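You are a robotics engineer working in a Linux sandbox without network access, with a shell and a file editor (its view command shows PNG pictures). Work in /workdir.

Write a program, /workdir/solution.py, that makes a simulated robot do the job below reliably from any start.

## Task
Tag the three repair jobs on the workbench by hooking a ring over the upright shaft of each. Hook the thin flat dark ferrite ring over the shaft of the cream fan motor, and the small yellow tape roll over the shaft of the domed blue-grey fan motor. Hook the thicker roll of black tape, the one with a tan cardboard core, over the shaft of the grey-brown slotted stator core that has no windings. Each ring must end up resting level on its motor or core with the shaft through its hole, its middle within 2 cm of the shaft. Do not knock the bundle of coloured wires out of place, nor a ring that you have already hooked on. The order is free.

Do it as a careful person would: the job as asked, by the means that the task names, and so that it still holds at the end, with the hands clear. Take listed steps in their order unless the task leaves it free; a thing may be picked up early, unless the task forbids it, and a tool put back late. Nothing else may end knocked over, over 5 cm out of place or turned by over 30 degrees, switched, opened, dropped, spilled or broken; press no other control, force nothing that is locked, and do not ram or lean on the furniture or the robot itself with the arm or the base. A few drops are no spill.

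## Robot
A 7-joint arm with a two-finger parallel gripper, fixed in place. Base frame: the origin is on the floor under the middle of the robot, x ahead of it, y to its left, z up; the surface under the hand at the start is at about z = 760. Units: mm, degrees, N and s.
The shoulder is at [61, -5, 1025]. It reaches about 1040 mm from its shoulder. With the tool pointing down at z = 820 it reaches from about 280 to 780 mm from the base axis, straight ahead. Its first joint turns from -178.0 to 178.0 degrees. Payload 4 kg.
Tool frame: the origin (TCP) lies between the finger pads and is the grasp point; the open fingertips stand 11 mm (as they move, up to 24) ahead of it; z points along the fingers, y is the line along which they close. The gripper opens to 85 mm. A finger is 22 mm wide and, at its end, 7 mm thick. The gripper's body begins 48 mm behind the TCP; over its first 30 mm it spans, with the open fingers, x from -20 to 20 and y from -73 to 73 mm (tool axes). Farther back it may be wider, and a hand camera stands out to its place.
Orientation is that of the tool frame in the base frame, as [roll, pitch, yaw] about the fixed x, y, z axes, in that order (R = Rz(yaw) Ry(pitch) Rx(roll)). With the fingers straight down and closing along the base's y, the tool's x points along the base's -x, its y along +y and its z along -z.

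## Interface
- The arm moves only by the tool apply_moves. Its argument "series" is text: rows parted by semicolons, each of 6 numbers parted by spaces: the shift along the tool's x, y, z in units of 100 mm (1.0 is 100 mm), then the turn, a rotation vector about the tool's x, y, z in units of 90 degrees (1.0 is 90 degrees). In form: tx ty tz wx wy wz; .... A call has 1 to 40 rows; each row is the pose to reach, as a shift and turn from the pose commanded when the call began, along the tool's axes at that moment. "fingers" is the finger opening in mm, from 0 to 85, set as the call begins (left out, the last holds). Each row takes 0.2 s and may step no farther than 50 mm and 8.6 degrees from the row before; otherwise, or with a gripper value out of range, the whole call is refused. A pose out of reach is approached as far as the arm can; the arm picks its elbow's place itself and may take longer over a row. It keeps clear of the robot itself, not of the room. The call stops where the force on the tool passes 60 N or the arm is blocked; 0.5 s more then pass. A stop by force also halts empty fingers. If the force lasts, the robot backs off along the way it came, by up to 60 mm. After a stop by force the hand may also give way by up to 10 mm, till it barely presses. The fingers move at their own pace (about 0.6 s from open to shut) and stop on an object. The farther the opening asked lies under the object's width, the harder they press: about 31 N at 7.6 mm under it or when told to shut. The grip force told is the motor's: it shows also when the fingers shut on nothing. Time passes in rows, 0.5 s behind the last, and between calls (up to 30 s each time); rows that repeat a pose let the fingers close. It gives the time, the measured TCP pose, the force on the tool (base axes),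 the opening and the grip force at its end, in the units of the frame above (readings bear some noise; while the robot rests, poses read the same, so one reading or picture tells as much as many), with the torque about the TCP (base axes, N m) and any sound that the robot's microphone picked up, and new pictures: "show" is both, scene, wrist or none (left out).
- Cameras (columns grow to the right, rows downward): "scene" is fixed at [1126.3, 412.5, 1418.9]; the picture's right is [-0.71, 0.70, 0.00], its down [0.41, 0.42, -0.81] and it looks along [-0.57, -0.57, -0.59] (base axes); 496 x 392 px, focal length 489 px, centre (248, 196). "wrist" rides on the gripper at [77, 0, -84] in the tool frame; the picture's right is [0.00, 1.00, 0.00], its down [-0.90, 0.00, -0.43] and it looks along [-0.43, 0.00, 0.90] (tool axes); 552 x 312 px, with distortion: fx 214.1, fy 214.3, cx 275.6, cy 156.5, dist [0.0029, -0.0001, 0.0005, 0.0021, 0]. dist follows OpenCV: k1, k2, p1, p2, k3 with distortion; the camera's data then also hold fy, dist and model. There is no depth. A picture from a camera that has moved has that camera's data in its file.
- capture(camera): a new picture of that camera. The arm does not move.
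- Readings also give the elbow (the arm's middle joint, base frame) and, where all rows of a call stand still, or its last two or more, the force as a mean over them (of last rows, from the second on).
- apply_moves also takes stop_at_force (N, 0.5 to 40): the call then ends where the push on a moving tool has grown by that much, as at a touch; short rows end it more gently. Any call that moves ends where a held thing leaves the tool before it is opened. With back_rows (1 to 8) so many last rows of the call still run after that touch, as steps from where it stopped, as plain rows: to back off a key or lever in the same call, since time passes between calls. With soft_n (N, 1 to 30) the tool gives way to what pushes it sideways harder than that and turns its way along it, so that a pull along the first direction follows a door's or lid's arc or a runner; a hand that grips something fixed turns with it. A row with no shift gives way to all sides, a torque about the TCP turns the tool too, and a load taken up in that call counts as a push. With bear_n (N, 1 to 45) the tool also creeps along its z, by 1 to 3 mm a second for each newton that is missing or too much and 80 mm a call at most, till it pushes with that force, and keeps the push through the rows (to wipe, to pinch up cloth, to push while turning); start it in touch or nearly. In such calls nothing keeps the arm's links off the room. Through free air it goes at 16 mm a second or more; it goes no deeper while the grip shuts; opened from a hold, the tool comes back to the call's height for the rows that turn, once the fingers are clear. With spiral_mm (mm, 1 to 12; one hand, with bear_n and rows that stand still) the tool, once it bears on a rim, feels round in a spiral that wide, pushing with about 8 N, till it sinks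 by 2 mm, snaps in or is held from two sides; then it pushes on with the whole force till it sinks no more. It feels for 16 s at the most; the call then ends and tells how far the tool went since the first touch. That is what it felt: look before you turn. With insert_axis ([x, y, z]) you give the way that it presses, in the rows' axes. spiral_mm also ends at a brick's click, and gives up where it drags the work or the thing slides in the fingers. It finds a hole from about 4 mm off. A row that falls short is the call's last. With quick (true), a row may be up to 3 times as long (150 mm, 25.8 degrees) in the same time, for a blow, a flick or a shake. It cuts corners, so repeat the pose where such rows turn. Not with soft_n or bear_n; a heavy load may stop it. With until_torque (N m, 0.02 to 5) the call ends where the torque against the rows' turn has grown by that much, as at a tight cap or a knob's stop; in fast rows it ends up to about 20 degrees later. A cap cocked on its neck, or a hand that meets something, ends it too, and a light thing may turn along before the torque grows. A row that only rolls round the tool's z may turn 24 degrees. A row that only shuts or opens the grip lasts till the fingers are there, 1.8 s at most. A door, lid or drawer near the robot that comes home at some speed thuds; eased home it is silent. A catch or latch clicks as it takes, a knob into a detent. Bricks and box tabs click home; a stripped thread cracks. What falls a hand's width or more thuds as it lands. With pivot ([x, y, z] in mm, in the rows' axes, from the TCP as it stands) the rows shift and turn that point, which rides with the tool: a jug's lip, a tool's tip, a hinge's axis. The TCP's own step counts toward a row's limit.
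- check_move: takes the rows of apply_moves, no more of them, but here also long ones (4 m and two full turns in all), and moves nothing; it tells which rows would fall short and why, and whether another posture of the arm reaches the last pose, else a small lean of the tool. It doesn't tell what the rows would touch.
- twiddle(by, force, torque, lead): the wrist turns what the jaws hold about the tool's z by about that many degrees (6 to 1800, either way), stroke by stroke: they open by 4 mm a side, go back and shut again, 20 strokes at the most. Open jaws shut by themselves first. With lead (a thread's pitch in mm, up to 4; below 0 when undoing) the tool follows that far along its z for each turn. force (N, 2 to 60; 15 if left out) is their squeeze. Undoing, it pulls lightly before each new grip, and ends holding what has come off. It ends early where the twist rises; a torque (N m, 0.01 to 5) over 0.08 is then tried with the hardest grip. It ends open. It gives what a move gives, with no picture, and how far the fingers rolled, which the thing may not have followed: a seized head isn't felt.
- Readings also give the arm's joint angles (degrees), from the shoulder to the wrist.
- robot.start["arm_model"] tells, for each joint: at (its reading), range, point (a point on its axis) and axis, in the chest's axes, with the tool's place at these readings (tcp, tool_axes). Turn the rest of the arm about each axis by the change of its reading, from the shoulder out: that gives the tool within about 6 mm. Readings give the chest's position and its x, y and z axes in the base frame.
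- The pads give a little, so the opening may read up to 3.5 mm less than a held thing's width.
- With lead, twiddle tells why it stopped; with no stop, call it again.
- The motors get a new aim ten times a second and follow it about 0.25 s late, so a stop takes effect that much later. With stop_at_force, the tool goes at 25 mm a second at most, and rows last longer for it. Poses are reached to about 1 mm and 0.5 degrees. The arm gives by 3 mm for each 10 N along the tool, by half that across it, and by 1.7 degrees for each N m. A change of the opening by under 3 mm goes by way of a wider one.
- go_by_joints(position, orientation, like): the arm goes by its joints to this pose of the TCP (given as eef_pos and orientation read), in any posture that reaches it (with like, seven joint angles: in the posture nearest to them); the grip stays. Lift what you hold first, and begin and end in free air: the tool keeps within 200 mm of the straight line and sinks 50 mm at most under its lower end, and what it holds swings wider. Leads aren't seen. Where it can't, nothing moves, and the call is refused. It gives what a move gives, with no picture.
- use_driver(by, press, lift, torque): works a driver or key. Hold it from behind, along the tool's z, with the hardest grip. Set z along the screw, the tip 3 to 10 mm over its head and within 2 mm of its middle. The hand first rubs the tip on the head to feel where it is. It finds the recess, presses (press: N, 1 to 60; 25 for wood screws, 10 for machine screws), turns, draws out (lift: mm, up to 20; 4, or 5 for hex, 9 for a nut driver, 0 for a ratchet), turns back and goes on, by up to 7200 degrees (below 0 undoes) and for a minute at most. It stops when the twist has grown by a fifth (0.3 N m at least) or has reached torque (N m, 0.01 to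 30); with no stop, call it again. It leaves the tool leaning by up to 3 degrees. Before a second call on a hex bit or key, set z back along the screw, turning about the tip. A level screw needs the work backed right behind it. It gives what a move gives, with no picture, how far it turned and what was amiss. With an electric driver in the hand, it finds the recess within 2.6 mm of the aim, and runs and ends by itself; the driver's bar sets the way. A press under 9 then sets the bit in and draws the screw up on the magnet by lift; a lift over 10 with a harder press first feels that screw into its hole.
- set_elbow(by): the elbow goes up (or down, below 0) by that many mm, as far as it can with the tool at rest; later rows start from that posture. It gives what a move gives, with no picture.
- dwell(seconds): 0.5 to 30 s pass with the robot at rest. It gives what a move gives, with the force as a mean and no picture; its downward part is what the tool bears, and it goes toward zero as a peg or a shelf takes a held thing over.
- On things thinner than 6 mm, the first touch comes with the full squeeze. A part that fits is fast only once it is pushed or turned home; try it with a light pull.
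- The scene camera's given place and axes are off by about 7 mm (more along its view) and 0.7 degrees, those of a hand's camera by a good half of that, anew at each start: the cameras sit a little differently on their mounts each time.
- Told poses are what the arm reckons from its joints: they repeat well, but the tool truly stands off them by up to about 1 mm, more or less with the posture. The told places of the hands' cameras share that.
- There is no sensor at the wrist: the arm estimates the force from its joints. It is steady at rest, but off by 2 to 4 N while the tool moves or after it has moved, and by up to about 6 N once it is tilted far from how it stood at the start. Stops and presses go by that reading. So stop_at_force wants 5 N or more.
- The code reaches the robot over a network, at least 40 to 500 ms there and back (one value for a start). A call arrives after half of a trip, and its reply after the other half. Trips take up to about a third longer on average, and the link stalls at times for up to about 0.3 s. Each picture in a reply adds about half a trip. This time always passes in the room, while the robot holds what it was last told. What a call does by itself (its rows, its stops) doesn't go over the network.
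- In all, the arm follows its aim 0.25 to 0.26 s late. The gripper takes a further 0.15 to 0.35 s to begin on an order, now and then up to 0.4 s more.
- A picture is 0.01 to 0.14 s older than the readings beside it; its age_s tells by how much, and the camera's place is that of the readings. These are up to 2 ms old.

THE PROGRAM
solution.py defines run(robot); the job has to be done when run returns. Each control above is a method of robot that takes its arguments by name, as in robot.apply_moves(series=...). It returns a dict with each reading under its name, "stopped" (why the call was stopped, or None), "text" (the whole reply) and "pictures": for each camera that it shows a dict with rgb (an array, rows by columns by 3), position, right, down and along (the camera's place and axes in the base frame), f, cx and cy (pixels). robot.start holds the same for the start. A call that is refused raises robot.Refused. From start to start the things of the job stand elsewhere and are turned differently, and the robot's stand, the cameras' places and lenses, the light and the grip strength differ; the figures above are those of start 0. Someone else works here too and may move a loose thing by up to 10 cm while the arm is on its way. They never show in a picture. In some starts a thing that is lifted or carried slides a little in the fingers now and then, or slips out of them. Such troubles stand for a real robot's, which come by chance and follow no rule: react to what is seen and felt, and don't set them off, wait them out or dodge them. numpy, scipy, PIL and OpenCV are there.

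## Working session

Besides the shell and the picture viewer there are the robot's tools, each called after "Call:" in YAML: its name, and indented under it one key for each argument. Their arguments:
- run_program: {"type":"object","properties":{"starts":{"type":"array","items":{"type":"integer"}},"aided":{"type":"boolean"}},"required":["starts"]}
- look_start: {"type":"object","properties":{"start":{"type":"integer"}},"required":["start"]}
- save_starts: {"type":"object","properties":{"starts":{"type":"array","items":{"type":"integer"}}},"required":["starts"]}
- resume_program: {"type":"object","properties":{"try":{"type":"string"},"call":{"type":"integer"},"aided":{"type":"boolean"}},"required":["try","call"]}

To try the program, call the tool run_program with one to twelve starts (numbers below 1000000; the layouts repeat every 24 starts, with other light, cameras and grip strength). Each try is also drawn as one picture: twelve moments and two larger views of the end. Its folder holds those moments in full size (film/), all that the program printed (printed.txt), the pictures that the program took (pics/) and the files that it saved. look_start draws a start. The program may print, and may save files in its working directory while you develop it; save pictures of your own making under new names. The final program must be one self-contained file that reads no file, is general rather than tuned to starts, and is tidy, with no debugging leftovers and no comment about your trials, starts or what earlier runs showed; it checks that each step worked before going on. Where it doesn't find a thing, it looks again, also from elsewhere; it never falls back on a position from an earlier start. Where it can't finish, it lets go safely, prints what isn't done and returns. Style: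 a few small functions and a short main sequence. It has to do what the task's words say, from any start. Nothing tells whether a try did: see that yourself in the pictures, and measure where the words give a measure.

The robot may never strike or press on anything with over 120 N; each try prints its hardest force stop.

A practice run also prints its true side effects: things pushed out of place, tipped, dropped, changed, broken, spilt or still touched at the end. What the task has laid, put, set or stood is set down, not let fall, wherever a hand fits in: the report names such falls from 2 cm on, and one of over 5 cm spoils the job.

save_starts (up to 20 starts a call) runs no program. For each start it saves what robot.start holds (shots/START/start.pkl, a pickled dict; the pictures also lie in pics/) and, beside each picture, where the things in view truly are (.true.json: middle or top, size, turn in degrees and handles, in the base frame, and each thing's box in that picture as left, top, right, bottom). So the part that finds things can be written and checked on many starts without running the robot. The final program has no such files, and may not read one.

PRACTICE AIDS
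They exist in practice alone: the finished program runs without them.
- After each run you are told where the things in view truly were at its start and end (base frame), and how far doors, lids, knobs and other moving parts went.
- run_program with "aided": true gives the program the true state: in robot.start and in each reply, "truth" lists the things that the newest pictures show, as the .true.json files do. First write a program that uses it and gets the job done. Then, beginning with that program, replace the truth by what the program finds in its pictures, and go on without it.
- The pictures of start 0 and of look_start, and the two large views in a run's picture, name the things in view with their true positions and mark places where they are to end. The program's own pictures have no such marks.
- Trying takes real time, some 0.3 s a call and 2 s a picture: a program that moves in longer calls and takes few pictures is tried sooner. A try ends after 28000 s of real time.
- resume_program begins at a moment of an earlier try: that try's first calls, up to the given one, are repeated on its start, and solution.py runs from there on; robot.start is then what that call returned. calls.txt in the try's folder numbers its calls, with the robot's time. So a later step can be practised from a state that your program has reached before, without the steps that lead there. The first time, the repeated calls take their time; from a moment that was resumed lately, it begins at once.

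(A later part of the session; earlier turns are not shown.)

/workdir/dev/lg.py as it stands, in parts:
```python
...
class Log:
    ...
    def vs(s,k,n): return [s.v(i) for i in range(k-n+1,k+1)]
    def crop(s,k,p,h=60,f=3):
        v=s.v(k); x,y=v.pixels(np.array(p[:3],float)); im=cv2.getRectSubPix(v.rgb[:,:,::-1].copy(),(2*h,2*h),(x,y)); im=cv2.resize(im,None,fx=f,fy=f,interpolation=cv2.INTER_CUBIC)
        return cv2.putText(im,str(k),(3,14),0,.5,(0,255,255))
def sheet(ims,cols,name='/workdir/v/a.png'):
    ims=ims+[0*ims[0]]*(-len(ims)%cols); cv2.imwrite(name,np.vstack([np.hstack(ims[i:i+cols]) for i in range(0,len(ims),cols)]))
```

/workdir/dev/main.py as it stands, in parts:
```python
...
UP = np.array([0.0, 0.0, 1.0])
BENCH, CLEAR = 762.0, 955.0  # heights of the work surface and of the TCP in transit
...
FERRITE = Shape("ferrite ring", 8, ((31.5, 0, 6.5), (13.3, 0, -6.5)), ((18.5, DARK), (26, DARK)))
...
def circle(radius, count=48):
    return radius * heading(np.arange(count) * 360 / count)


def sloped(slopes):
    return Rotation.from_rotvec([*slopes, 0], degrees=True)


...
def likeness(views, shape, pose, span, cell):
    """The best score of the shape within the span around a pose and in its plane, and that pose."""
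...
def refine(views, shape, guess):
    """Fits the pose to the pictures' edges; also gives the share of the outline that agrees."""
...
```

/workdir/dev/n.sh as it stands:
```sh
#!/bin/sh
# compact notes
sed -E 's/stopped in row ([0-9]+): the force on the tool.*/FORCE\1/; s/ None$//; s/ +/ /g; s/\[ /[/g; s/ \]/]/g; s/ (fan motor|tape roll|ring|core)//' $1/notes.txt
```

Call:
run_program:
  starts: [1,5,9,14,18,22]

```text
start 1: the program ran to its end; ended at 146 s after 60 calls; force stops 0; side effects: none; picture: runs/015_start1/film.png
truly, at the start (base frame, mm): ferrite ring middle [755.0, -109.0, 767.0], turned 90.0 degrees; cream fan motor middle [778.0, -397.0, 809.0], turned 90.0 degrees; yellow tape roll middle [860.0, -164.0, 788.0], turned 90.0 degrees; grey fan motor middle [752.0, -231.0, 809.0], turned 90.0 degrees; insulating tape middle [548.0, -262.0, 772.0], turned 71.0 degrees; bare stator core middle [590.0, -50.0, 830.0], turned 90.0 degrees; lead wire bundle middle [798.0, -312.0, 816.0], turned 18.0 degrees; clear light bulb middle [520.0, 345.0, 871.0], turned 90.0 degrees; test board switch middle [521.0, 245.0, 816.0], turned to -0.0 degrees (shut 0.0, open 44.0); blue screw tray middle [505.0, 135.0, 771.0], turned 90.0 degrees; wooden stator holder middle [630.0, 135.0, 785.0], turned 90.0 degrees; wooden stator holder middle [590.0, -50.0, 788.0], turned 90.0 degrees
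truly, at the end (base frame, mm): ferrite ring middle [778.0, -397.0, 869.0], turned -164.0 degrees; cream fan motor middle [778.0, -397.0, 809.0], turned 90.0 degrees; yellow tape roll middle [861.0, -164.0, 788.0], turned 88.0 degrees; grey fan motor middle [752.0, -231.0, 809.0], turned 90.0 degrees; insulating tape middle [548.0, -262.0, 772.0], turned 71.0 degrees; bare stator core middle [590.0, -50.0, 830.0], turned 90.0 degrees; lead wire bundle middle [799.0, -312.0, 816.0], turned 18.0 degrees; cream motor shaft middle [778.0, -397.0, 868.0], turned to 0.6 degrees (shut 0.0, open 360.0); grey motor shaft middle [760.0, -246.0, 870.0], turned to 0.1 degrees (shut 0.0, open 360.0); grey motor cover middle [603.0, -395.0, 778.0], turned 90.0 degrees; cardboard sheet middle [661.0, -327.0, 762.0], turned 90.0 degrees; white polybag middle [679.0, -550.0, 770.0], its own corners [[739.0, -584.0, 763.0], [725.0, -484.0, 773.0], [609.0, -500.0, 773.0], [636.0, -621.0, 769.0]], 81% lying open; trade card middle [863.0, -401.0, 760.0], turned 174.0 degrees; green motor cover middle [575.0, -525.0, 778.0], turned 90.0 degrees; insulating film offcut middle [830.0, -261.0, 760.0], turned 90.0 degrees; red wire stripper handle middle [920.0, -309.0, 764.0], turned to 0.0 degrees (shut 10.0, open -14.0)
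truly, parts that move: test board switch turns from 0 (shut) to 44 (open) degrees: -0 at the start, -0 to -0 on the way, -0 at the end; grey motor shaft turns from 0 (shut) to 360 (open) degrees: 0.1 at the start, 0 to 0.1 on the way, 0.1 at the end; cream motor shaft turns from 0 (shut) to 360 (open) degrees: -0 at the start, -0 to 0.6 on the way, 0.6 at the end; green long-nose pliers handle turns from 2 (shut) to -22 (open) degrees: -0 at the start, -0 to 1 on the way, 1 at the end; paper press lever turns from 0 (shut) to 31 (open) degrees: -0 at the start, -0 to -0 on the way, -0 at the end; red wire stripper handle turns from 10 (shut) to -14 (open) degrees: 0 at the start, 0 to 0 on the way, 0 at the end; fan stand spindle turns from 0 (shut) to 360 (open) degrees: -0 at the start, -0 to -0 on the way, -0 at the end
Setback: the held thing left the tool

start 5: the program ran to its end; ended at 270 s after 105 calls; force stops 0; side effects: ring magnet was dropped, not set down; picture: runs/015_start5/film.png
truly, at the start (base frame, mm): ferrite ring middle [755.0, 291.0, 767.0], turned 90.0 degrees; cream fan motor middle [778.0, 3.0, 809.0], turned 90.0 degrees; yellow tape roll middle [860.0, 236.0, 788.0], turned 90.0 degrees; grey fan motor middle [752.0, 169.0, 809.0], turned 90.0 degrees; insulating tape middle [600.0, 234.0, 773.0], turned 98.0 degrees; bare stator core middle [590.0, 350.0, 830.0], turned 90.0 degrees; lead wire bundle middle [798.0, 88.0, 816.0], turned 18.0 degrees; wooden stator holder middle [590.0, 350.0, 788.0], turned 90.0 degrees; grey motor cover middle [603.0, 5.0, 778.0], turned 90.0 degrees; grey motor shaft middle [760.0, 154.0, 870.0], turned to 0.1 degrees (shut 0.0, open 360.0); cardboard sheet middle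 [661.0, 73.0, 762.0], turned 90.0 degrees; blue screw tray middle [505.0, 535.0, 771.0], turned 90.0 degrees
truly, at the end (base frame, mm): ferrite ring middle [709.0, 266.0, 790.0], turned 60.0 degrees; cream fan motor middle [778.0, 3.0, 809.0], turned 90.0 degrees; yellow tape roll middle [860.0, 236.0, 788.0], turned 90.0 degrees; grey fan motor middle [752.0, 169.0, 809.0], turned 90.0 degrees; insulating tape middle [600.0, 234.0, 773.0], turned 98.0 degrees; bare stator core middle [590.0, 350.0, 830.0], turned 90.0 degrees; lead wire bundle middle [798.0, 88.0, 816.0], turned 18.0 degrees; wooden stator holder middle [590.0, 350.0, 788.0], turned 90.0 degrees; grey motor shaft middle [760.0, 154.0, 870.0], turned to 0.1 degrees (shut 0.0, open 360.0); cardboard sheet middle [661.0, 73.0, 762.0], turned 90.0 degrees; club hammer middle [841.0, 322.0, 778.0], turned -34.0 degrees; green plastic lid middle [715.0, 430.0, 771.0], turned 90.0 degrees; grey motor cover middle [603.0, 5.0, 778.0], turned 90.0 degrees; insulating film offcut middle [830.0, 139.0, 760.0], turned 90.0 degrees; green long-nose pliers middle [862.0, 255.0, 767.0], turned 169.0 degrees; grey oilstone middle [852.0, 222.0, 766.0], turned 175.0 degrees
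truly, parts that move: grey motor shaft turns from 0 (shut) to 360 (open) degrees: 0.1 at the start, 0.1 to 0.1 on the way, 0.1 at the end; cream motor shaft turns from 0 (shut) to 360 (open) degrees: -0 at the start, -0 to -0 on the way, -0 at the end; green long-nose pliers handle turns from 2 (shut) to -22 (open) degrees: -0 at the start, -0 to -0 on the way, -0 at the end; paper press lever turns from 0 (shut) to 31 (open) degrees: -0 at the start, -0 to -0 on the way, -0 at the end; red wire stripper handle turns from 10 (shut) to -14 (open) degrees: 0 at the start, 0 to 0 on the way, 0 at the end
Setback: the held thing left the tool
Setback: the ferrite ring has slipped in the fingers
Setback: the ferrite ring has moved
Setback: the ferrite ring has moved

start 9: the program ran to its end; ended at 368 s after 121 calls; force stops 0; side effects: ring magnet was dropped, not set down; picture: runs/015_start9/film.png
truly, at the start (base frame, mm): ferrite ring middle [755.0, 291.0, 767.0], turned 90.0 degrees; cream fan motor middle [778.0, 3.0, 809.0], turned 90.0 degrees; yellow tape roll middle [860.0, 236.0, 788.0], turned 90.0 degrees; grey fan motor middle [752.0, 169.0, 809.0], turned 90.0 degrees; insulating tape middle [590.0, 238.0, 772.0], turned 66.0 degrees; bare stator core middle [590.0, 350.0, 830.0], turned 90.0 degrees; lead wire bundle middle [798.0, 88.0, 816.0], turned 18.0 degrees; green motor cover middle [575.0, -125.0, 778.0], turned 90.0 degrees; white polybag middle [679.0, -150.0, 771.0], its own corners [[738.0, -182.0, 763.0], [724.0, -85.0, 773.0], [611.0, -100.0, 773.0], [637.0, -220.0, 768.0]], 78% lying open; grey motor cover middle [603.0, 5.0, 778.0], turned 90.0 degrees; cotton rag middle [718.0, -468.0, 761.0],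 its own corners [[834.0, -565.0, 762.0], [809.0, -351.0, 761.0], [610.0, -372.0, 761.0], [635.0, -588.0, 761.0]], 100% lying open
truly, at the end (base frame, mm): ferrite ring middle [713.0, 265.0, 792.0], turned 61.0 degrees; cream fan motor middle [778.0, 3.0, 809.0], turned 90.0 degrees; yellow tape roll middle [860.0, 236.0, 788.0], turned 90.0 degrees; grey fan motor middle [752.0, 169.0, 809.0], turned 90.0 degrees; insulating tape middle [590.0, 238.0, 773.0], turned 66.0 degrees; bare stator core middle [590.0, 350.0, 830.0], turned 90.0 degrees; lead wire bundle middle [798.0, 88.0, 816.0], turned 18.0 degrees; wooden stator holder middle [590.0, 350.0, 788.0], turned 90.0 degrees; grey motor shaft middle [760.0, 154.0, 870.0], turned to 0.2 degrees (shut 0.0, open 360.0); cardboard sheet middle [661.0, 73.0, 762.0], turned 90.0 degrees; club hammer middle [841.0, 322.0, 778.0], turned -34.0 degrees; green plastic lid middle [715.0, 430.0, 771.0], turned 90.0 degrees; grey motor cover middle [603.0, 5.0, 778.0], turned 90.0 degrees; green long-nose pliers middle [862.0, 255.0, 767.0], turned 169.0 degrees; insulating film offcut middle [830.0, 139.0, 760.0], turned 90.0 degrees; grey oilstone middle [852.0, 222.0, 766.0], turned 175.0 degrees
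truly, parts that move: grey motor shaft turns from 0 (shut) to 360 (open) degrees: 0.1 at the start, 0.1 to 0.2 on the way, 0.2 at the end; cream motor shaft turns from 0 (shut) to 360 (open) degrees: -0 at the start, -0 to -0 on the way, -0 at the end; green long-nose pliers handle turns from 2 (shut) to -22 (open) degrees: -0 at the start, -0 to -0 on the way, -0 at the end; paper press lever turns from 0 (shut) to 31 (open) degrees: -0 at the start, -0 to -0 on the way, -0 at the end; red wire stripper handle turns from 10 (shut) to -14 (open) degrees: 0 at the start, 0 to 0 on the way, 0 at the end
Setback: the held thing left the tool
Setback: the ferrite ring has moved
Setback: the ferrite ring has moved
Setback: the ferrite ring has moved

start 14: the program ran to its end; ended at 199 s after 73 calls; force stops 0; side effects: none; picture: runs/015_start14/film.png
truly, at the start (base frame, mm): ferrite ring middle [290.0, -755.0, 767.0], turned 0.0 degrees; cream fan motor middle [3.0, -778.0, 809.0], turned 0.0 degrees; yellow tape roll middle [236.0, -860.0, 788.0], turned 0.0 degrees; grey fan motor middle [169.0, -752.0, 809.0], turned 0.0 degrees; insulating tape middle [171.0, -567.0, 772.0], turned 169.0 degrees; bare stator core middle [350.0, -590.0, 830.0], turned 0.0 degrees; lead wire bundle middle [88.0, -798.0, 816.0], turned -72.0 degrees; green motor cover middle [-125.0, -575.0, 778.0], turned 0.0 degrees; grey motor cover middle [5.0, -603.0, 778.0], turned 0.0 degrees
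truly, at the end (base frame, mm): ferrite ring middle [3.0, -778.0, 869.0], turned 173.0 degrees; cream fan motor middle [3.0, -778.0, 809.0], turned 0.0 degrees; yellow tape roll middle [236.0, -860.0, 788.0], turned 0.0 degrees; grey fan motor middle [169.0, -752.0, 809.0], turned 0.0 degrees; insulating tape middle [171.0, -567.0, 772.0], turned 169.0 degrees; bare stator core middle [350.0, -590.0, 830.0], turned 0.0 degrees; lead wire bundle middle [88.0, -798.0, 816.0], turned -72.0 degrees; cream motor shaft middle [3.0, -778.0, 868.0], turned to -0.4 degrees (shut 0.0, open 360.0); grey motor shaft middle [154.0, -760.0, 870.0], turned to 0.3 degrees (shut 0.0, open 360.0); grey motor cover middle [5.0, -603.0, 778.0], turned 0.0 degrees; cardboard sheet middle [73.0, -661.0, 762.0], turned 0.0 degrees; white polybag middle [-151.0, -679.0, 770.0], its own corners [[-184.0, -739.0, 763.0], [-84.0, -724.0, 773.0], [-100.0, -609.0, 773.0], [-221.0, -637.0, 769.0]], 81% lying open; trade card middle [-2.0, -863.0, 760.0], turned 84.0 degrees; green motor cover middle [-125.0, -575.0, 778.0], turned 0.0 degrees; insulating film offcut middle [139.0, -830.0, 760.0], turned 0.0 degrees; taped mixer shell middle [-1.0, -970.0, 805.0], turned 0.0 degrees
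truly, parts that move: grey motor shaft turns from 0 (shut) to 360 (open) degrees: 0.1 at the start, 0.1 to 0.3 on the way, 0.3 at the end; cream motor shaft turns from 0 (shut) to 360 (open) degrees: -0 at the start, -0.4 to 0.1 on the way, -0.4 at the end; green long-nose pliers handle turns from 2 (shut) to -22 (open) degrees: -0 at the start, -0 to -0 on the way, -0 at the end; paper press lever turns from 0 (shut) to 31 (open) degrees: -0 at the start, -0 to -0 on the way, -0 at the end; red wire stripper handle turns from 10 (shut) to -14 (open) degrees: 0 at the start, 0 to 0 on the way, 0 at the end
Setback: the held thing left the tool

start 18: the program ran to its end; ended at 142 s after 55 calls; force stops 0; side effects: none; picture: runs/015_start18/film.png
truly, at the start (base frame, mm): ferrite ring middle [755.0, -109.0, 767.0], turned 90.0 degrees; cream fan motor middle [778.0, -397.0, 809.0], turned 90.0 degrees; yellow tape roll middle [860.0, -164.0, 788.0], turned 90.0 degrees; grey fan motor middle [752.0, -231.0, 809.0], turned 90.0 degrees; insulating tape middle [571.0, -159.0, 772.0], turned -70.0 degrees; bare stator core middle [590.0, -50.0, 830.0], turned 90.0 degrees; lead wire bundle middle [798.0, -312.0, 816.0], turned 18.0 degrees; test board switch middle [521.0, 245.0, 816.0], turned to -0.0 degrees (shut 0.0, open 44.0); blue screw tray middle [505.0, 135.0, 771.0], turned 90.0 degrees; clear light bulb middle [520.0, 345.0, 871.0], turned 90.0 degrees; wooden stator holder middle [590.0, -50.0, 788.0], turned 90.0 degrees
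truly, at the end (base frame, mm): ferrite ring middle [778.0, -397.0, 869.0], turned 154.0 degrees; cream fan motor middle [778.0, -397.0, 809.0], turned 90.0 degrees; yellow tape roll middle [858.0, -165.0, 787.0], turned 95.0 degrees; grey fan motor middle [752.0, -231.0, 809.0], turned 90.0 degrees; insulating tape middle [571.0, -159.0, 772.0], turned -70.0 degrees; bare stator core middle [590.0, -50.0, 830.0], turned 90.0 degrees; lead wire bundle middle [799.0, -312.0, 816.0], turned 18.0 degrees; cream motor shaft middle [778.0, -397.0, 868.0], turned to 0.1 degrees (shut 0.0, open 360.0); grey motor shaft middle [760.0, -246.0, 870.0], turned to 0.2 degrees (shut 0.0, open 360.0); grey motor cover middle [603.0, -395.0, 778.0], turned 90.0 degrees; cardboard sheet middle [661.0, -327.0, 762.0], turned 90.0 degrees; white polybag middle [679.0, -550.0, 770.0], its own corners [[740.0, -583.0, 763.0], [725.0, -483.0, 773.0], [609.0, -500.0, 773.0], [637.0, -621.0, 770.0]], 81% lying open; trade card middle [863.0, -401.0, 760.0], turned 174.0 degrees; green motor cover middle [575.0, -525.0, 778.0], turned 90.0 degrees; insulating film offcut middle [830.0, -261.0, 760.0], turned 90.0 degrees; red wire stripper handle middle [920.0, -309.0, 764.0], turned to 0.0 degrees (shut 10.0, open -14.0)
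truly, parts that move: test board switch turns from 0 (shut) to 44 (open) degrees: -0 at the start, -0 to -0 on the way, -0 at the end; grey motor shaft turns from 0 (shut) to 360 (open) degrees: 0.1 at the start, 0.1 to 0.2 on the way, 0.2 at the end; cream motor shaft turns from 0 (shut) to 360 (open) degrees: -0 at the start, -0 to 0.1 on the way, 0.1 at the end; green long-nose pliers handle turns from 2 (shut) to -22 (open) degrees: -0 at the start, -5.6 to -0 on the way, -5.6 at the end; paper press lever turns from 0 (shut) to 31 (open) degrees: -0 at the start, -0 to -0 on the way, -0 at the end; red wire stripper handle turns from 10 (shut) to -14 (open) degrees: 0 at the start, 0 to 0 on the way, 0 at the end
Setback: the held thing left the tool

start 22: the program ran to its end; ended at 192 s after 68 calls; force stops 0; side effects: none; picture: runs/015_start22/film.png
truly, at the start (base frame, mm): ferrite ring middle [755.0, 291.0, 767.0], turned 90.0 degrees; cream fan motor middle [778.0, 3.0, 809.0], turned 90.0 degrees; yellow tape roll middle [860.0, 236.0, 788.0], turned 90.0 degrees; grey fan motor middle [752.0, 169.0, 809.0], turned 90.0 degrees; insulating tape middle [554.0, 194.0, 772.0], turned 157.0 degrees; bare stator core middle [590.0, 350.0, 830.0], turned 90.0 degrees; lead wire bundle middle [798.0, 88.0, 816.0], turned 18.0 degrees; green motor cover middle [575.0, -125.0, 778.0], turned 90.0 degrees; grey motor cover middle [603.0, 5.0, 778.0], turned 90.0 degrees
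truly, at the end (base frame, mm): ferrite ring middle [778.0, 3.0, 869.0], turned 12.0 degrees; cream fan motor middle [778.0, 3.0, 809.0], turned 90.0 degrees; yellow tape roll middle [860.0, 236.0, 788.0], turned 90.0 degrees; grey fan motor middle [752.0, 169.0, 809.0], turned 90.0 degrees; insulating tape middle [554.0, 194.0, 772.0], turned 157.0 degrees; bare stator core middle [590.0, 350.0, 830.0], turned 90.0 degrees; lead wire bundle middle [798.0, 88.0, 816.0], turned 18.0 degrees; cream motor shaft middle [778.0, 3.0, 868.0], turned to 0.1 degrees (shut 0.0, open 360.0); grey motor shaft middle [760.0, 154.0, 870.0], turned to 0.2 degrees (shut 0.0, open 360.0); grey motor cover middle [603.0, 5.0, 778.0], turned 90.0 degrees; white polybag middle [679.0, -150.0, 770.0], its own corners [[739.0, -184.0, 763.0], [725.0, -83.0, 772.0], [609.0, -100.0, 773.0], [636.0, -221.0, 770.0]], 81% lying open; cardboard sheet middle [661.0, 73.0, 762.0], turned 90.0 degrees; trade card middle [863.0, -1.0, 760.0], turned 174.0 degrees; green motor cover middle [575.0, -125.0, 778.0], turned 90.0 degrees; insulating film offcut middle [830.0, 139.0, 760.0], turned 90.0 degrees; taped mixer shell middle [970.0, -1.0, 805.0], turned 90.0 degrees
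truly, parts that move: grey motor shaft turns from 0 (shut) to 360 (open) degrees: 0.1 at the start, 0.1 to 0.2 on the way, 0.2 at the end; cream motor shaft turns from 0 (shut) to 360 (open) degrees: -0 at the start, -0 to 0.1 on the way, 0.1 at the end; green long-nose pliers handle turns from 2 (shut) to -22 (open) degrees: -0 at the start, -0 to -0 on the way, -0 at the end; paper press lever turns from 0 (shut) to 31 (open) degrees: -0 at the start, -0 to -0 on the way, -0 at the end; red wire stripper handle turns from 10 (shut) to -14 (open) degrees: 0 at the start, 0 to 0 on the way, 0 at the end
Setback: the held thing left the tool
```

```bash
cd /workdir; for s in 5 9; do echo == $s; sh dev/n.sh runs/015_start$s | cut -c1-170; done
```

```text
== 5
#8 mount [0.11 2.97 -4.51 -0.16 0.15 0.03]
#8 find ferrite 0.6 0.92 [753.39 288.83 769.24 -0.03 0.03]
#8 find yellow 0.7 1. [858.79 234.09 801.36 0.11 0.01]
#8 find black 0.73 1. [598.53 232.49 781.67 0.01 -0.08]
#8 find cream 0.31 0.72 [776.46 1.31 815. 0. 0.]
#8 find blue-grey 0.53 0.82 [750.44 167.35 814.82 0. -0.]
#8 find stator 0.43 0.9 [588.37 348.62 847.19 0. 0.]
#13 find cream 0.41 0.8 [776.57 2. 814.21 0. 0.01]
#13 beside 0. 0.
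#13 placings [[10. 9.35 0.16 10.] [15. 9.6 0.16 15.] [20. 9.35 0.16 20.] [25. 9.1 0.16 25.] [30. 8.85 0.16 30.] [35. 8.6 0.16 35.] [40. 8.35 0.16 40.]]
#18 find ferrite 0.61 0.93 [753.53 288.33 771.39 -0.09 0.35]
#18 grip 1.67 87.57 15. [9.6 0.16 15.]
#18 drag 8.13 [-7.43 20. 35.]
#19 at [751. 289.1 955.1] [-179.9 -20.1 -7.6] F [0. 0.4 -0.6] w 73.2 0.1
#20 find ferrite 0.59 0.99 [753.6 288.97 772.52 0.2 -2.08]
#21 at [751.7 287.8 864.] [179.7 -19.9 -7.4] F [-0.1 0.5 -0.5] w 0. 27.7
#22 at [751.9 289.2 803.9] [-179.9 -20.2 -7.1] F [0.3 -0.5 0.3] w 0. 28.4
#23 at [750.9 289. 793.6] [-179.9 -20.2 -7.6] F [-1.2 0.4 0.2] w 0. 27.9
#24 at [712.7 294.4 794.1] [179.7 -19.9 -7.5] F [-0.3 0.9 0.] w 0. 28.1
#31 find ferrite 0.65 0.93 [720.61 292.02 771.25 -0.08 0.31]
#31 grip 8.19 78.85 10. [9.35 0.16 10.]
#32 at [713.3 293.1 955.] [-179.8 -10.1 78.5] F [-0.8 0.4 0.] w 73.2 0.
#33 find ferrite 0.66 0.96 [721.41 292.99 771.72 0.07 0.18]
#35 at [722.3 297. 786.9] [179.8 -10. 79.1] F [0.7 -0.3 -0.4] w 73.2 0.
#36 at [723.1 297.5 779.8] [-179.8 -9.8 78.5] F [-0.5 0.1 2.3] w 73.2 1.1
#38 at [722.3 297.1 783.1] [-179.8 -9.8 78.4] F [-0.1 -0.4 1.6] w 62.8 35.5
#41 at [728. 231.1 946.] [-179.9 -10. 61.9] F [-1.4 -0.5 -0.5] w 69.2 0.1
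#41 DROP at [728. 231.1 946.]
#42 at [728. 231.1 946.] [-179.9 -10. 61.9] F [-1.5 -0.4 -0.7] w 73.2 0.
#47 find cream 0.42 0.8 [776.51 1.9 814.19 0.01 0.02]
#47 beside 0. 0.
#47 placings [[10. 9.35 0.15 10.] [15. 9.6 0.15 15.] [20. 9.35 0.15 20.] [25. 9.1 0.15 25.] [30. 8.85 0.15 30.] [35. 8.6 0.15 35.] [40. 8.35 0.15 40.]]
#52 find ferrite 0.05 0. nan
#52 find ferrite 0.31 0.45 [604.76 233.21 775.81 0.03 -0.1]
#52 find ferrite 0.34 0.5 [606.38 231.32 792.81 0.04 0.21]
#59 find ferrite 0.3 0.76 [600.23 232.16 778.9 0.09 8.02]
#64 find ferrite 0.32 0.62 [600.11 231.96 780.4 0.08 7.95]
#64 find ferrite 0.33 0.61 [599.47 231.99 779.13 -0.03 0.03]
#64 find ferrite 0.34 0.61 [600.49 230.93 781.39 11.88 12.28]
#64 grip 9. -36.86 15. [9.6 0.15 15.]
#65 at [603.8 228.5 955.1] [-177.9 2.2 -36.9] F [-0.4 0.3 0.8] w 73.2 0.
#66 find ferrite 0.34 0.61 [600.88 231.35 778.74 10.47 11.63]
#68 at [604.5 228.6 796.7] [-177.8 1.9 -37.2] F [-0.3 0.8 0.2] w 73.2 0.1
#69 at [604.4 228.3 787.7] [-177.8 1.9 -37.2] F [-0.9 0.5 -0.2] w 73.2 0.1
#71 at [604.1 228.2 791.8] [-177.7 1.9 -37.2] F [-0.4 -0.2 -0.2] w 60. 28.6
#74 find ferrite 0.17 0.48 [776.51 2.01 912.52 -0.44 -2.04]
#78 at [604.3 229. 792.] [-177.8 1.9 -37.3] F [0.1 -1.1 0.7] w 60. 29.5 FORCE18
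#79 at [604.3 229. 792.] [-177.8 1.9 -37.3] F [0.1 -1.2 0.6] w 73.2 0.1
#85 find cream 0.42 0.79 [776.64 1.73 814.28 0.01 0.02]
#85 beside 0. 0.
#85 placings [[10. 9.35 0.14 10.] [15. 9.6 0.14 15.] [20. 9.35 0.14 20.] [25. 9.1 0.14 25.] [30. 8.85 0.14 30.] [35. 8.6 0.14 35.] [40. 8.35 0.14 40.]]
#90 find ferrite 0.33 0.61 [599.13 232.31 779.29 -0.02 0.04]
#90 find ferrite 0.32 0.61 [599.14 232.29 779.33 -0.02 0.05]
#90 find ferrite 0.35 0.62 [599.13 232.3 779.27 -0.02 0.05]
#90 grip 8.83 43.31 15. [9.6 0.14 15.]
#91 at [601.4 234.3 955.5] [-179.9 -15.2 43.3] F [0.2 0.2 -0.5] w 73.2 0.
#92 find ferrite 0.32 0.56 [604.27 234.19 791.93 0.1 1.4]
#98 find cream 0.42 0.8 [776.67 1.76 814.15 0.01 0.03]
#98 beside 0. 0.
#98 placings [[10. 9.35 0.14 10.] [15. 9.6 0.14 15.] [20. 9.35 0.14 20.] [25. 9.1 0.14 25.] [30. 8.85 0.14 30.] [35. 8.6 0.14 35.] [40. 8.35 0.14 40.]]
#103 find ferrite 0.32 0.62 [599.17 232.41 779.04 0. 0.02]
#103 find ferrite 0.32 0.62 [599.17 232.41 779.02 -0. 0.02]
#103 find ferrite 0.34 0.62 [599.17 232.41 779.02 0.01 0.03]
#103 grip 8.7 113.32 15. [9.6 0.14 15.]
#104 at [598.2 234.5 955.] [-179.9 -15.2 113.5] F [-0.7 0.5 -1.2] w 73.2 0.
#105 find ferrite 0.33 0.44 [602.3 236.64 787.11 -0.03 -0.1]
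#105 cpu 70. 334.34 52.67
== 9
#8 mount [-3.59 -1.34 4.17 -0.1 0.01 -0.21]
#8 find ferrite 0.57 0.89 [754.5 291.2 769.81 -0.02 -0.01]
#8 find yellow 0.71 1. [859.71 236.68 802.08 0.15 0.02]
#8 find black 0.7 0.99 [589.77 238.48 782.08 0.01 -0.1]
#8 find cream 0.3 0.71 [778.05 3.8 815.25 -0.01 -0.]
#8 find blue-grey 0.52 0.8 [751.66 169.68 815.14 0. -0.01]
#8 find stator 0.45 0.88 [589.28 350.52 847.85 0. 0.]
#13 find cream 0.42 0.78 [778.21 4.02 814.65 -0. 0.]
#13 beside 0. 0.
#13 placings [[10. 9.35 0.32 10.] [15. 9.6 0.32 15.] [20. 9.35 0.32 20.] [25. 9.1 0.32 25.] [30. 8.85 0.32 30.] [35. 8.6 0.32 35.] [40. 8.35 0.32 40.]]
#18 find ferrite 0.6 0.88 [754.58 290.92 770.88 -0.08 0.17]
#18 grip 2.63 82.73 15. [9.6 0.32 15.]
#18 drag 6.83 [-27.27 20. 35.]
#19 at [752.8 292.7 954.7] [179.8 -19.8 -27.] F [1.1 -0.9 -0.3] w 73.2 0.
#20 find ferrite 0.63 0.99 [755.13 290.59 772.53 -0.26 -2.16]
#21 at [752.6 292.3 863.5] [-179.8 -20. -27.5] F [1.1 -1.1 -0.4] w 0. 33.1
#22 at [753. 291. 803.5] [-179.8 -20. -27.5] F [0.3 0.4 -0.3] w 0. 33.8
#23 at [753.8 291.8 793.6] [-179.9 -19.9 -27.] F [1.7 0.2 1.9] w 0. 33.5
#24 at [718.5 309.6 793.9] [-179.8 -19.9 -26.9] F [1.6 -0.7 0.3] w 0. 33.1
#31 find ferrite 0.6 0.85 [726.36 305.43 770.32 0. 0.1]
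#31 grip 8.85 74.63 10. [9.35 0.32 10.]
#32 at [712.8 303.7 955.2] [-180. -10.1 74.5] F [0.5 -0.2 1.9] w 72.7 0.2
#33 find ferrite 0.67 0.93 [726.54 306.08 770.88 0.21 0.12]
#35 at [727.5 309.7 785.9] [180. -10.1 74.9] F [1.2 0.8 1.5] w 72.7 0.1
#36 at [728.3 310.6 780.4] [179.9 -9.9 74.5] F [0.9 1. 4.2] w 73.2 0.2
#38 at [727.8 309.9 783.1] [180. -9.9 74.5] F [1.2 -1.1 2.2] w 62.9 43.4
#41 at [729.9 234.4 946.5] [179.9 -9.8 57.3] F [1.4 -0.1 0.8] w 68.9 0.1
#41 DROP at [729.9 234.4 946.5]
#42 at [729.9 234.4 946.5] [179.9 -9.8 57.3] F [1.1 -0.3 1.3] w 72.7 0.
#47 find cream 0.42 0.76 [778.27 3.93 814.74 0. 0.01]
#47 beside 0. 0.
#47 placings [[10. 9.35 0.31 10.] [15. 9.6 0.31 15.] [20. 9.35 0.31 20.] [25. 9.1 0.31 25.] [30. 8.85 0.31 30.] [35. 8.6 0.31 35.] [40. 8.35 0.31 40.]]
#52 find ferrite 0.06 0. nan
#52 find ferrite 0.28 0. nan
#52 find ferrite 0.3 0.71 [592.87 238.49 782.04 0.02 8.59]
#57 find ferrite 0.3 0.61 [591.05 238.71 780.22 -0.01 8.58]
#57 find ferrite 0.3 0.6 [590.32 238.75 778.8 -0.01 0.04]
#57 find ferrite 0.32 0.62 [591.57 239.7 782.57 -11.59 13.46]
#57 grip 8.99 59.27 15. [9.6 0.31 15.]
#58 at [594.1 244.1 955.1] [-174.6 2.1 58.7] F [-0.3 -0.5 0.7] w 73.2 0.1
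#59 find ferrite 0.32 0.49 [594.57 244.14 783.61 -11.33 13.65]
#65 find cream 0.42 0.78 [778.13 3.97 814.65 0.01 0.01]
#65 beside 0. 0.
#65 placings [[10. 9.35 0.32 10.] [15. 9.6 0.32 15.] [20. 9.35 0.32 20.] [25. 9.1 0.32 25.] [30. 8.85 0.32 30.] [35. 8.6 0.32 35.] [40. 8.35 0.32 40.]]
#70 find ferrite 0.28 0.6 [591.17 239.72 781.3 -11.34 10.83]
#70 find ferrite 0.3 0.43 [593.15 239.84 789.32 0.03 -0.09]
#70 find ferrite 0.31 0.61 [590.26 238.76 778.3 -0.01 0.01]
#70 grip 9.35 49.24 15. [9.6 0.32 15.]
#71 at [592.3 241. 955.4] [180. -15. 48.9] F [0.8 -0.7 0.5] w 72.7 0.
#72 find ferrite 0.3 0.43 [594.29 242.55 785.69 1.58 -9.16]
#78 find cream 0.42 0.77 [778.15 4.04 814.83 0.01 0.02]
#78 beside 0. 0.
#78 placings [[10. 9.35 0.32 10.] [15. 9.6 0.32 15.] [20. 9.35 0.32 20.] [25. 9.1 0.32 25.] [30. 8.85 0.32 30.] [35. 8.6 0.32 35.] [40. 8.35 0.32 40.]]
#83 find ferrite 0.29 0.58 [590.29 238.64 778.62 -0.02 0.04]
#83 find ferrite 0.3 0.59 [590.28 238.62 778.64 -0.01 0.04]
#83 find ferrite 0.32 0.59 [590.16 236.85 781.31 20.8 -0.13]
#90 find ferrite 0.28 0. nan
#90 find ferrite 0.29 0.7 [591.09 238.11 778.98 0.07 5.57]
#95 find ferrite 0.3 0.6 [590.8 238.72 779.7 0.03 5.56]
#95 find ferrite 0.3 0.61 [590.37 238.79 778.83 -0.03 0.04]
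#95 find ferrite 0.31 0.59 [590.26 240.07 780.99 -15.49 0.02]
#102 find ferrite 0.27 0. nan
#102 find ferrite 0.28 0.67 [591.23 238.07 779.18 0.09 5.69]
#107 find ferrite 0.3 0.61 [590.72 238.69 779.67 0.06 5.69]
#107 find ferrite 0.3 0.61 [590.26 238.73 778.82 -0.02 0.]
#107 find ferrite 0.31 0.6 [591.4 237.69 781.78 11.75 13.28]
#114 find ferrite 0.27 0. nan
#114 find ferrite 0.28 0.68 [591.55 238.03 779.56 0.07 4.33]
#119 find ferrite 0.3 0.6 [590.51 238.65 779.72 0.01 4.35]
#119 find ferrite 0.3 0.6 [590.12 238.69 779.05 -0.03 0.01]
#119 find ferrite 0.31 0.6 [591.22 239.53 782.42 -11.26 12.71]
#119 grip 8.99 59.27 15. [9.6 0.32 15.]
#120 at [593.8 243.3 954.6] [-175.2 1.2 58.6] F [0. -0.3 0.8] w 72.7 0.1
#121 find ferrite 0.32 0.47 [594.42 241.39 779.03 -11.52 13.]
#121 cpu 98. 468.02 127.84
```

View /workdir/runs/015_start9/film.png

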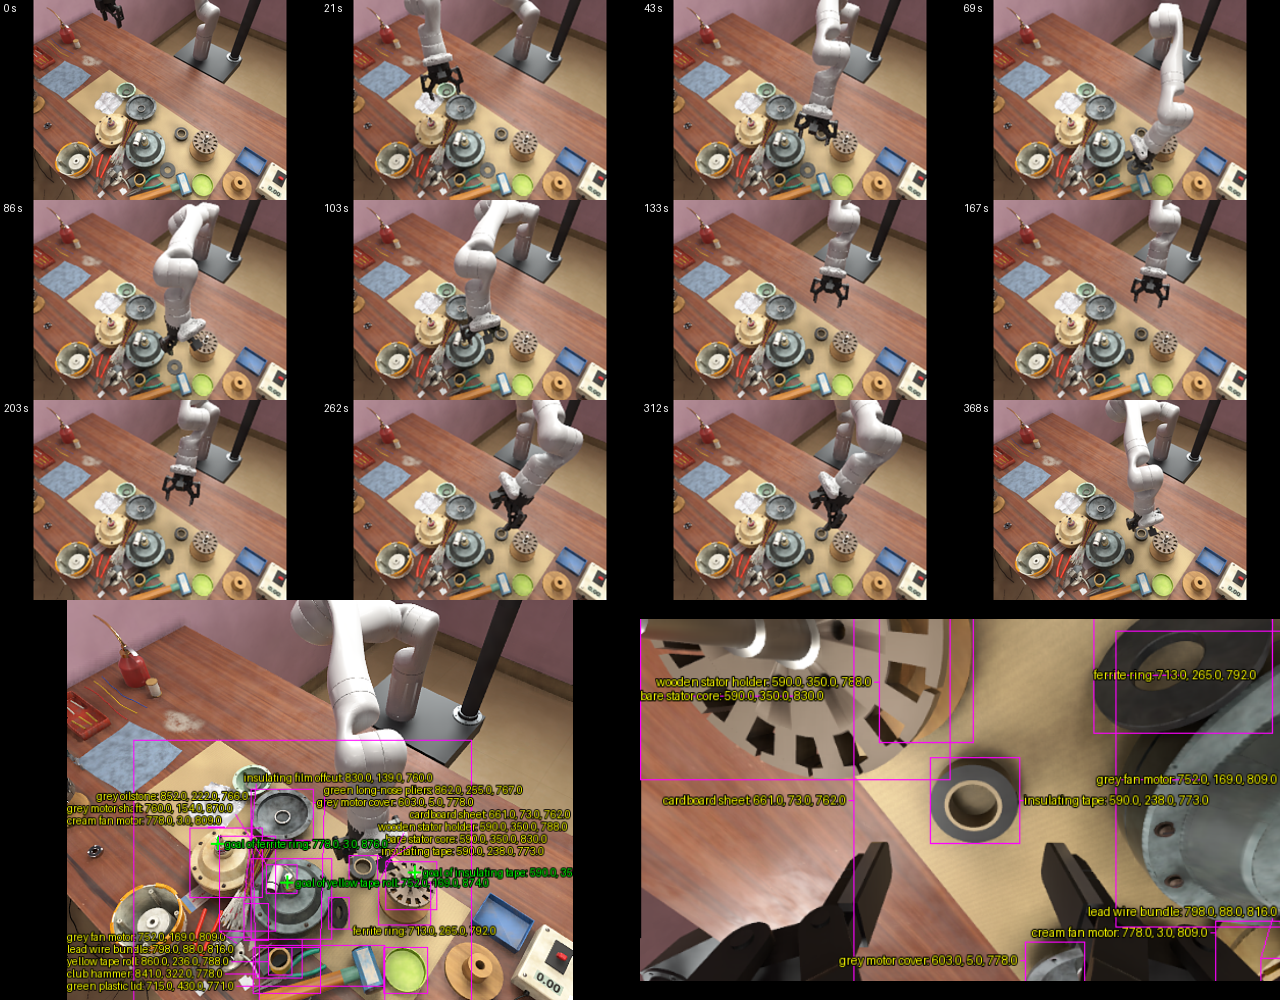

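```bash
cd /workdir/dev; cat lg.py; cat t13.py; nproc
```

```text
import sys,pickle; sys.path.insert(0,'/workdir/dev'); sys.path.insert(0,'/workdir')
from solution import *; import solution as S
np.set_printoptions(suppress=True,precision=2,linewidth=200)
class Log:
    def __init__(s,run):
        s.d=pickle.load(open(f'/workdir/runs/{run}/log.pkl','rb')); s.c=[None]+[c[2] for c in s.d['calls']]
        s.m=np.array([n for n in s.d['notes'] if ' mount ' in n][0].split('[')[1].strip(']').split(),float)
    def v(s,k): return View(s.c[k]['pictures']['wrist'],s.c[k]['gripper_width'],s.m)
    def vs(s,k,n): return [s.v(i) for i in range(k-n+1,k+1)]
    def crop(s,k,p,h=60,f=3):
        v=s.v(k); x,y=v.pixels(np.array(p[:3],float)); im=cv2.getRectSubPix(v.rgb[:,:,::-1].copy(),(2*h,2*h),(x,y)); im=cv2.resize(im,None,fx=f,fy=f,interpolation=cv2.INTER_CUBIC)
        return cv2.putText(im,str(k),(3,14),0,.5,(0,255,255))
def sheet(ims,cols,name='/workdir/v/a.png'):
    ims=ims+[0*ims[0]]*(-len(ims)%cols); cv2.imwrite(name,np.vstack([np.hstack(ims[i:i+cols]) for i in range(0,len(ims),cols)]))
from lg import *
S.note=lambda *a,**k:print('   ',*a)
L=Log('008_start23')
for k,n in ((75,5),(80,5),(98,5)):
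    V=L.vs(k,n); p=seek(V,FERRITE,np.array([640,150,770.]),150); print(k,p)
    print(find(V,FERRITE,p,20,[p[2]],[p[3:]]))
for k in (82,100): print(find([L.v(k)],FERRITE,p,10,[p[2]],[p[3:]]))
2
```

```bash
cd /workdir/dev; cat > t15.py <<'EOF'
from lg import *
ims=[]
for run,p in (('015_start5',(709,266,790)),('015_start9',(713,265,792))):
    L=Log(run); ims+=[L.crop(k,p,50,2) for k in (48,49,50,51,52,59)]
sheet(ims,6)
EOF
python3 t15.py
```

```text
(no output)
```

View /workdir/v/a.png

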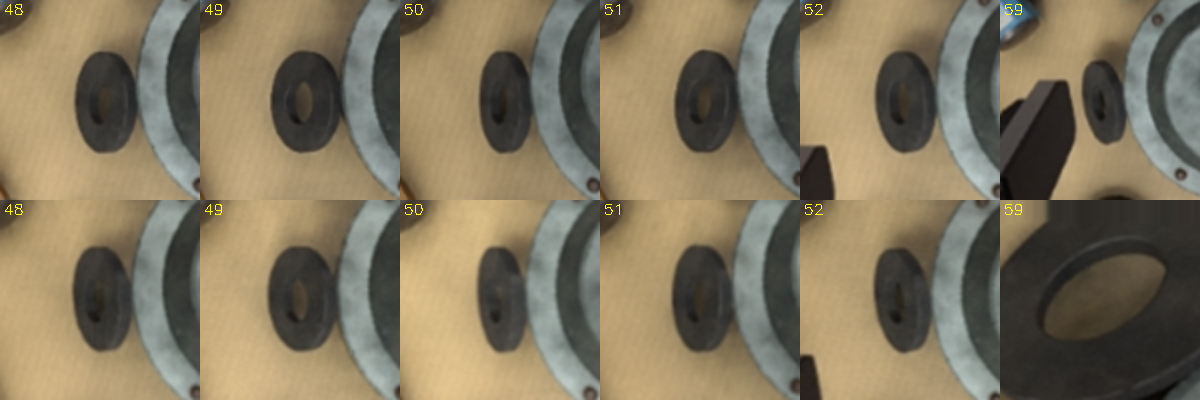

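```bash
cd /workdir/dev; cat > t16.py <<'EOF'
from lg import *
import time
S.note=lambda *a,**k:None
def steep(V,shape,near,span,tiers):
    out=[]
    for slope,count in tiers:
        for s in circle(slope,count)[:,:2]:
            n=sloped(s).apply(UP); h=n*[1,1,0]/np.hypot(*n[:2])
            z=BENCH+shape.radius*np.sin(np.radians(slope))+shape.height*n[2]
            g=max((likeness(V,shape,np.r_[np.r_[near[:2],z]+t*h,s],span,2.0) for t in np.arange(-span,span+1,9)),key=itemgetter(0))
            out.append(g)
    out.sort(key=lambda g:-g[0])
    for sc,g in out[:6]:
        sh,p=refine(V,shape,g); print('  %.2f %.2f'%(sc,sh),g,p,np.hypot(*p[3:]).round())
for run in ('015_start5','015_start9'):
    L=Log(run); V=L.vs(52,5); t=time.time()
    steep(V,FERRITE,np.array([728,231.]),90,((45,12),(65,12))); print(time.time()-t)
EOF
python3 t16.py
```

```text
  0.34 0.63 [611.7  229.9  800.09  22.5   38.97] [607.4  229.82 788.07  22.24  37.37] 43.0
  0.33 0.58 [611.45 233.96 799.39 -22.5   38.97] [605.12 234.13 783.79 -19.73  33.02] 38.0
  0.32 0.83 [706.8  264.79 786.07 -38.97 -22.5 ] [707.34 265.8  791.59 -46.76 -18.81] 50.0
  0.31 0.63 [615.37 231.   812.56   0.    45.  ] [605.49 231.87 783.67   0.09  38.78] 39.0
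  0.27 0.41 [615.24 227.85 806.96  32.5   56.29] [616.65 227.88 808.71  32.49  56.28] 65.0
  0.27 0.48 [605.23 225.76 783.78  38.97  22.5 ] [602.94 224.72 776.94  39.06  22.69] 45.0
8.170153141021729
  0.30 0.55 [604.45 240.53 802.16 -22.5   38.97] [598.46 240.86 788.81 -21.91  38.78] 45.0
  0.28 0.48 [606.48 236.29 807.82  22.5   38.97] [602.93 237.48 793.94  22.46  38.92] 45.0
  0.25 0.37 [609.72 239.   818.21   0.    45.  ] [610.17 238.14 816.46   0.03  44.99] 45.0
  0.24 0.44 [609.21 241.28 810.52 -32.5   56.29] [608.3  241.15 804.61 -32.48  56.24] 65.0
  0.24 0.76 [710.51 265.3  787.48 -38.97 -22.5 ] [711.77 267.9  792.72 -49.81 -24.83] 56.0
  0.22 0.41 [596.48 242.91 785.01  38.97  22.5 ] [592.28 243.26 771.33  38.99  22.53] 45.0
8.916021585464478
```

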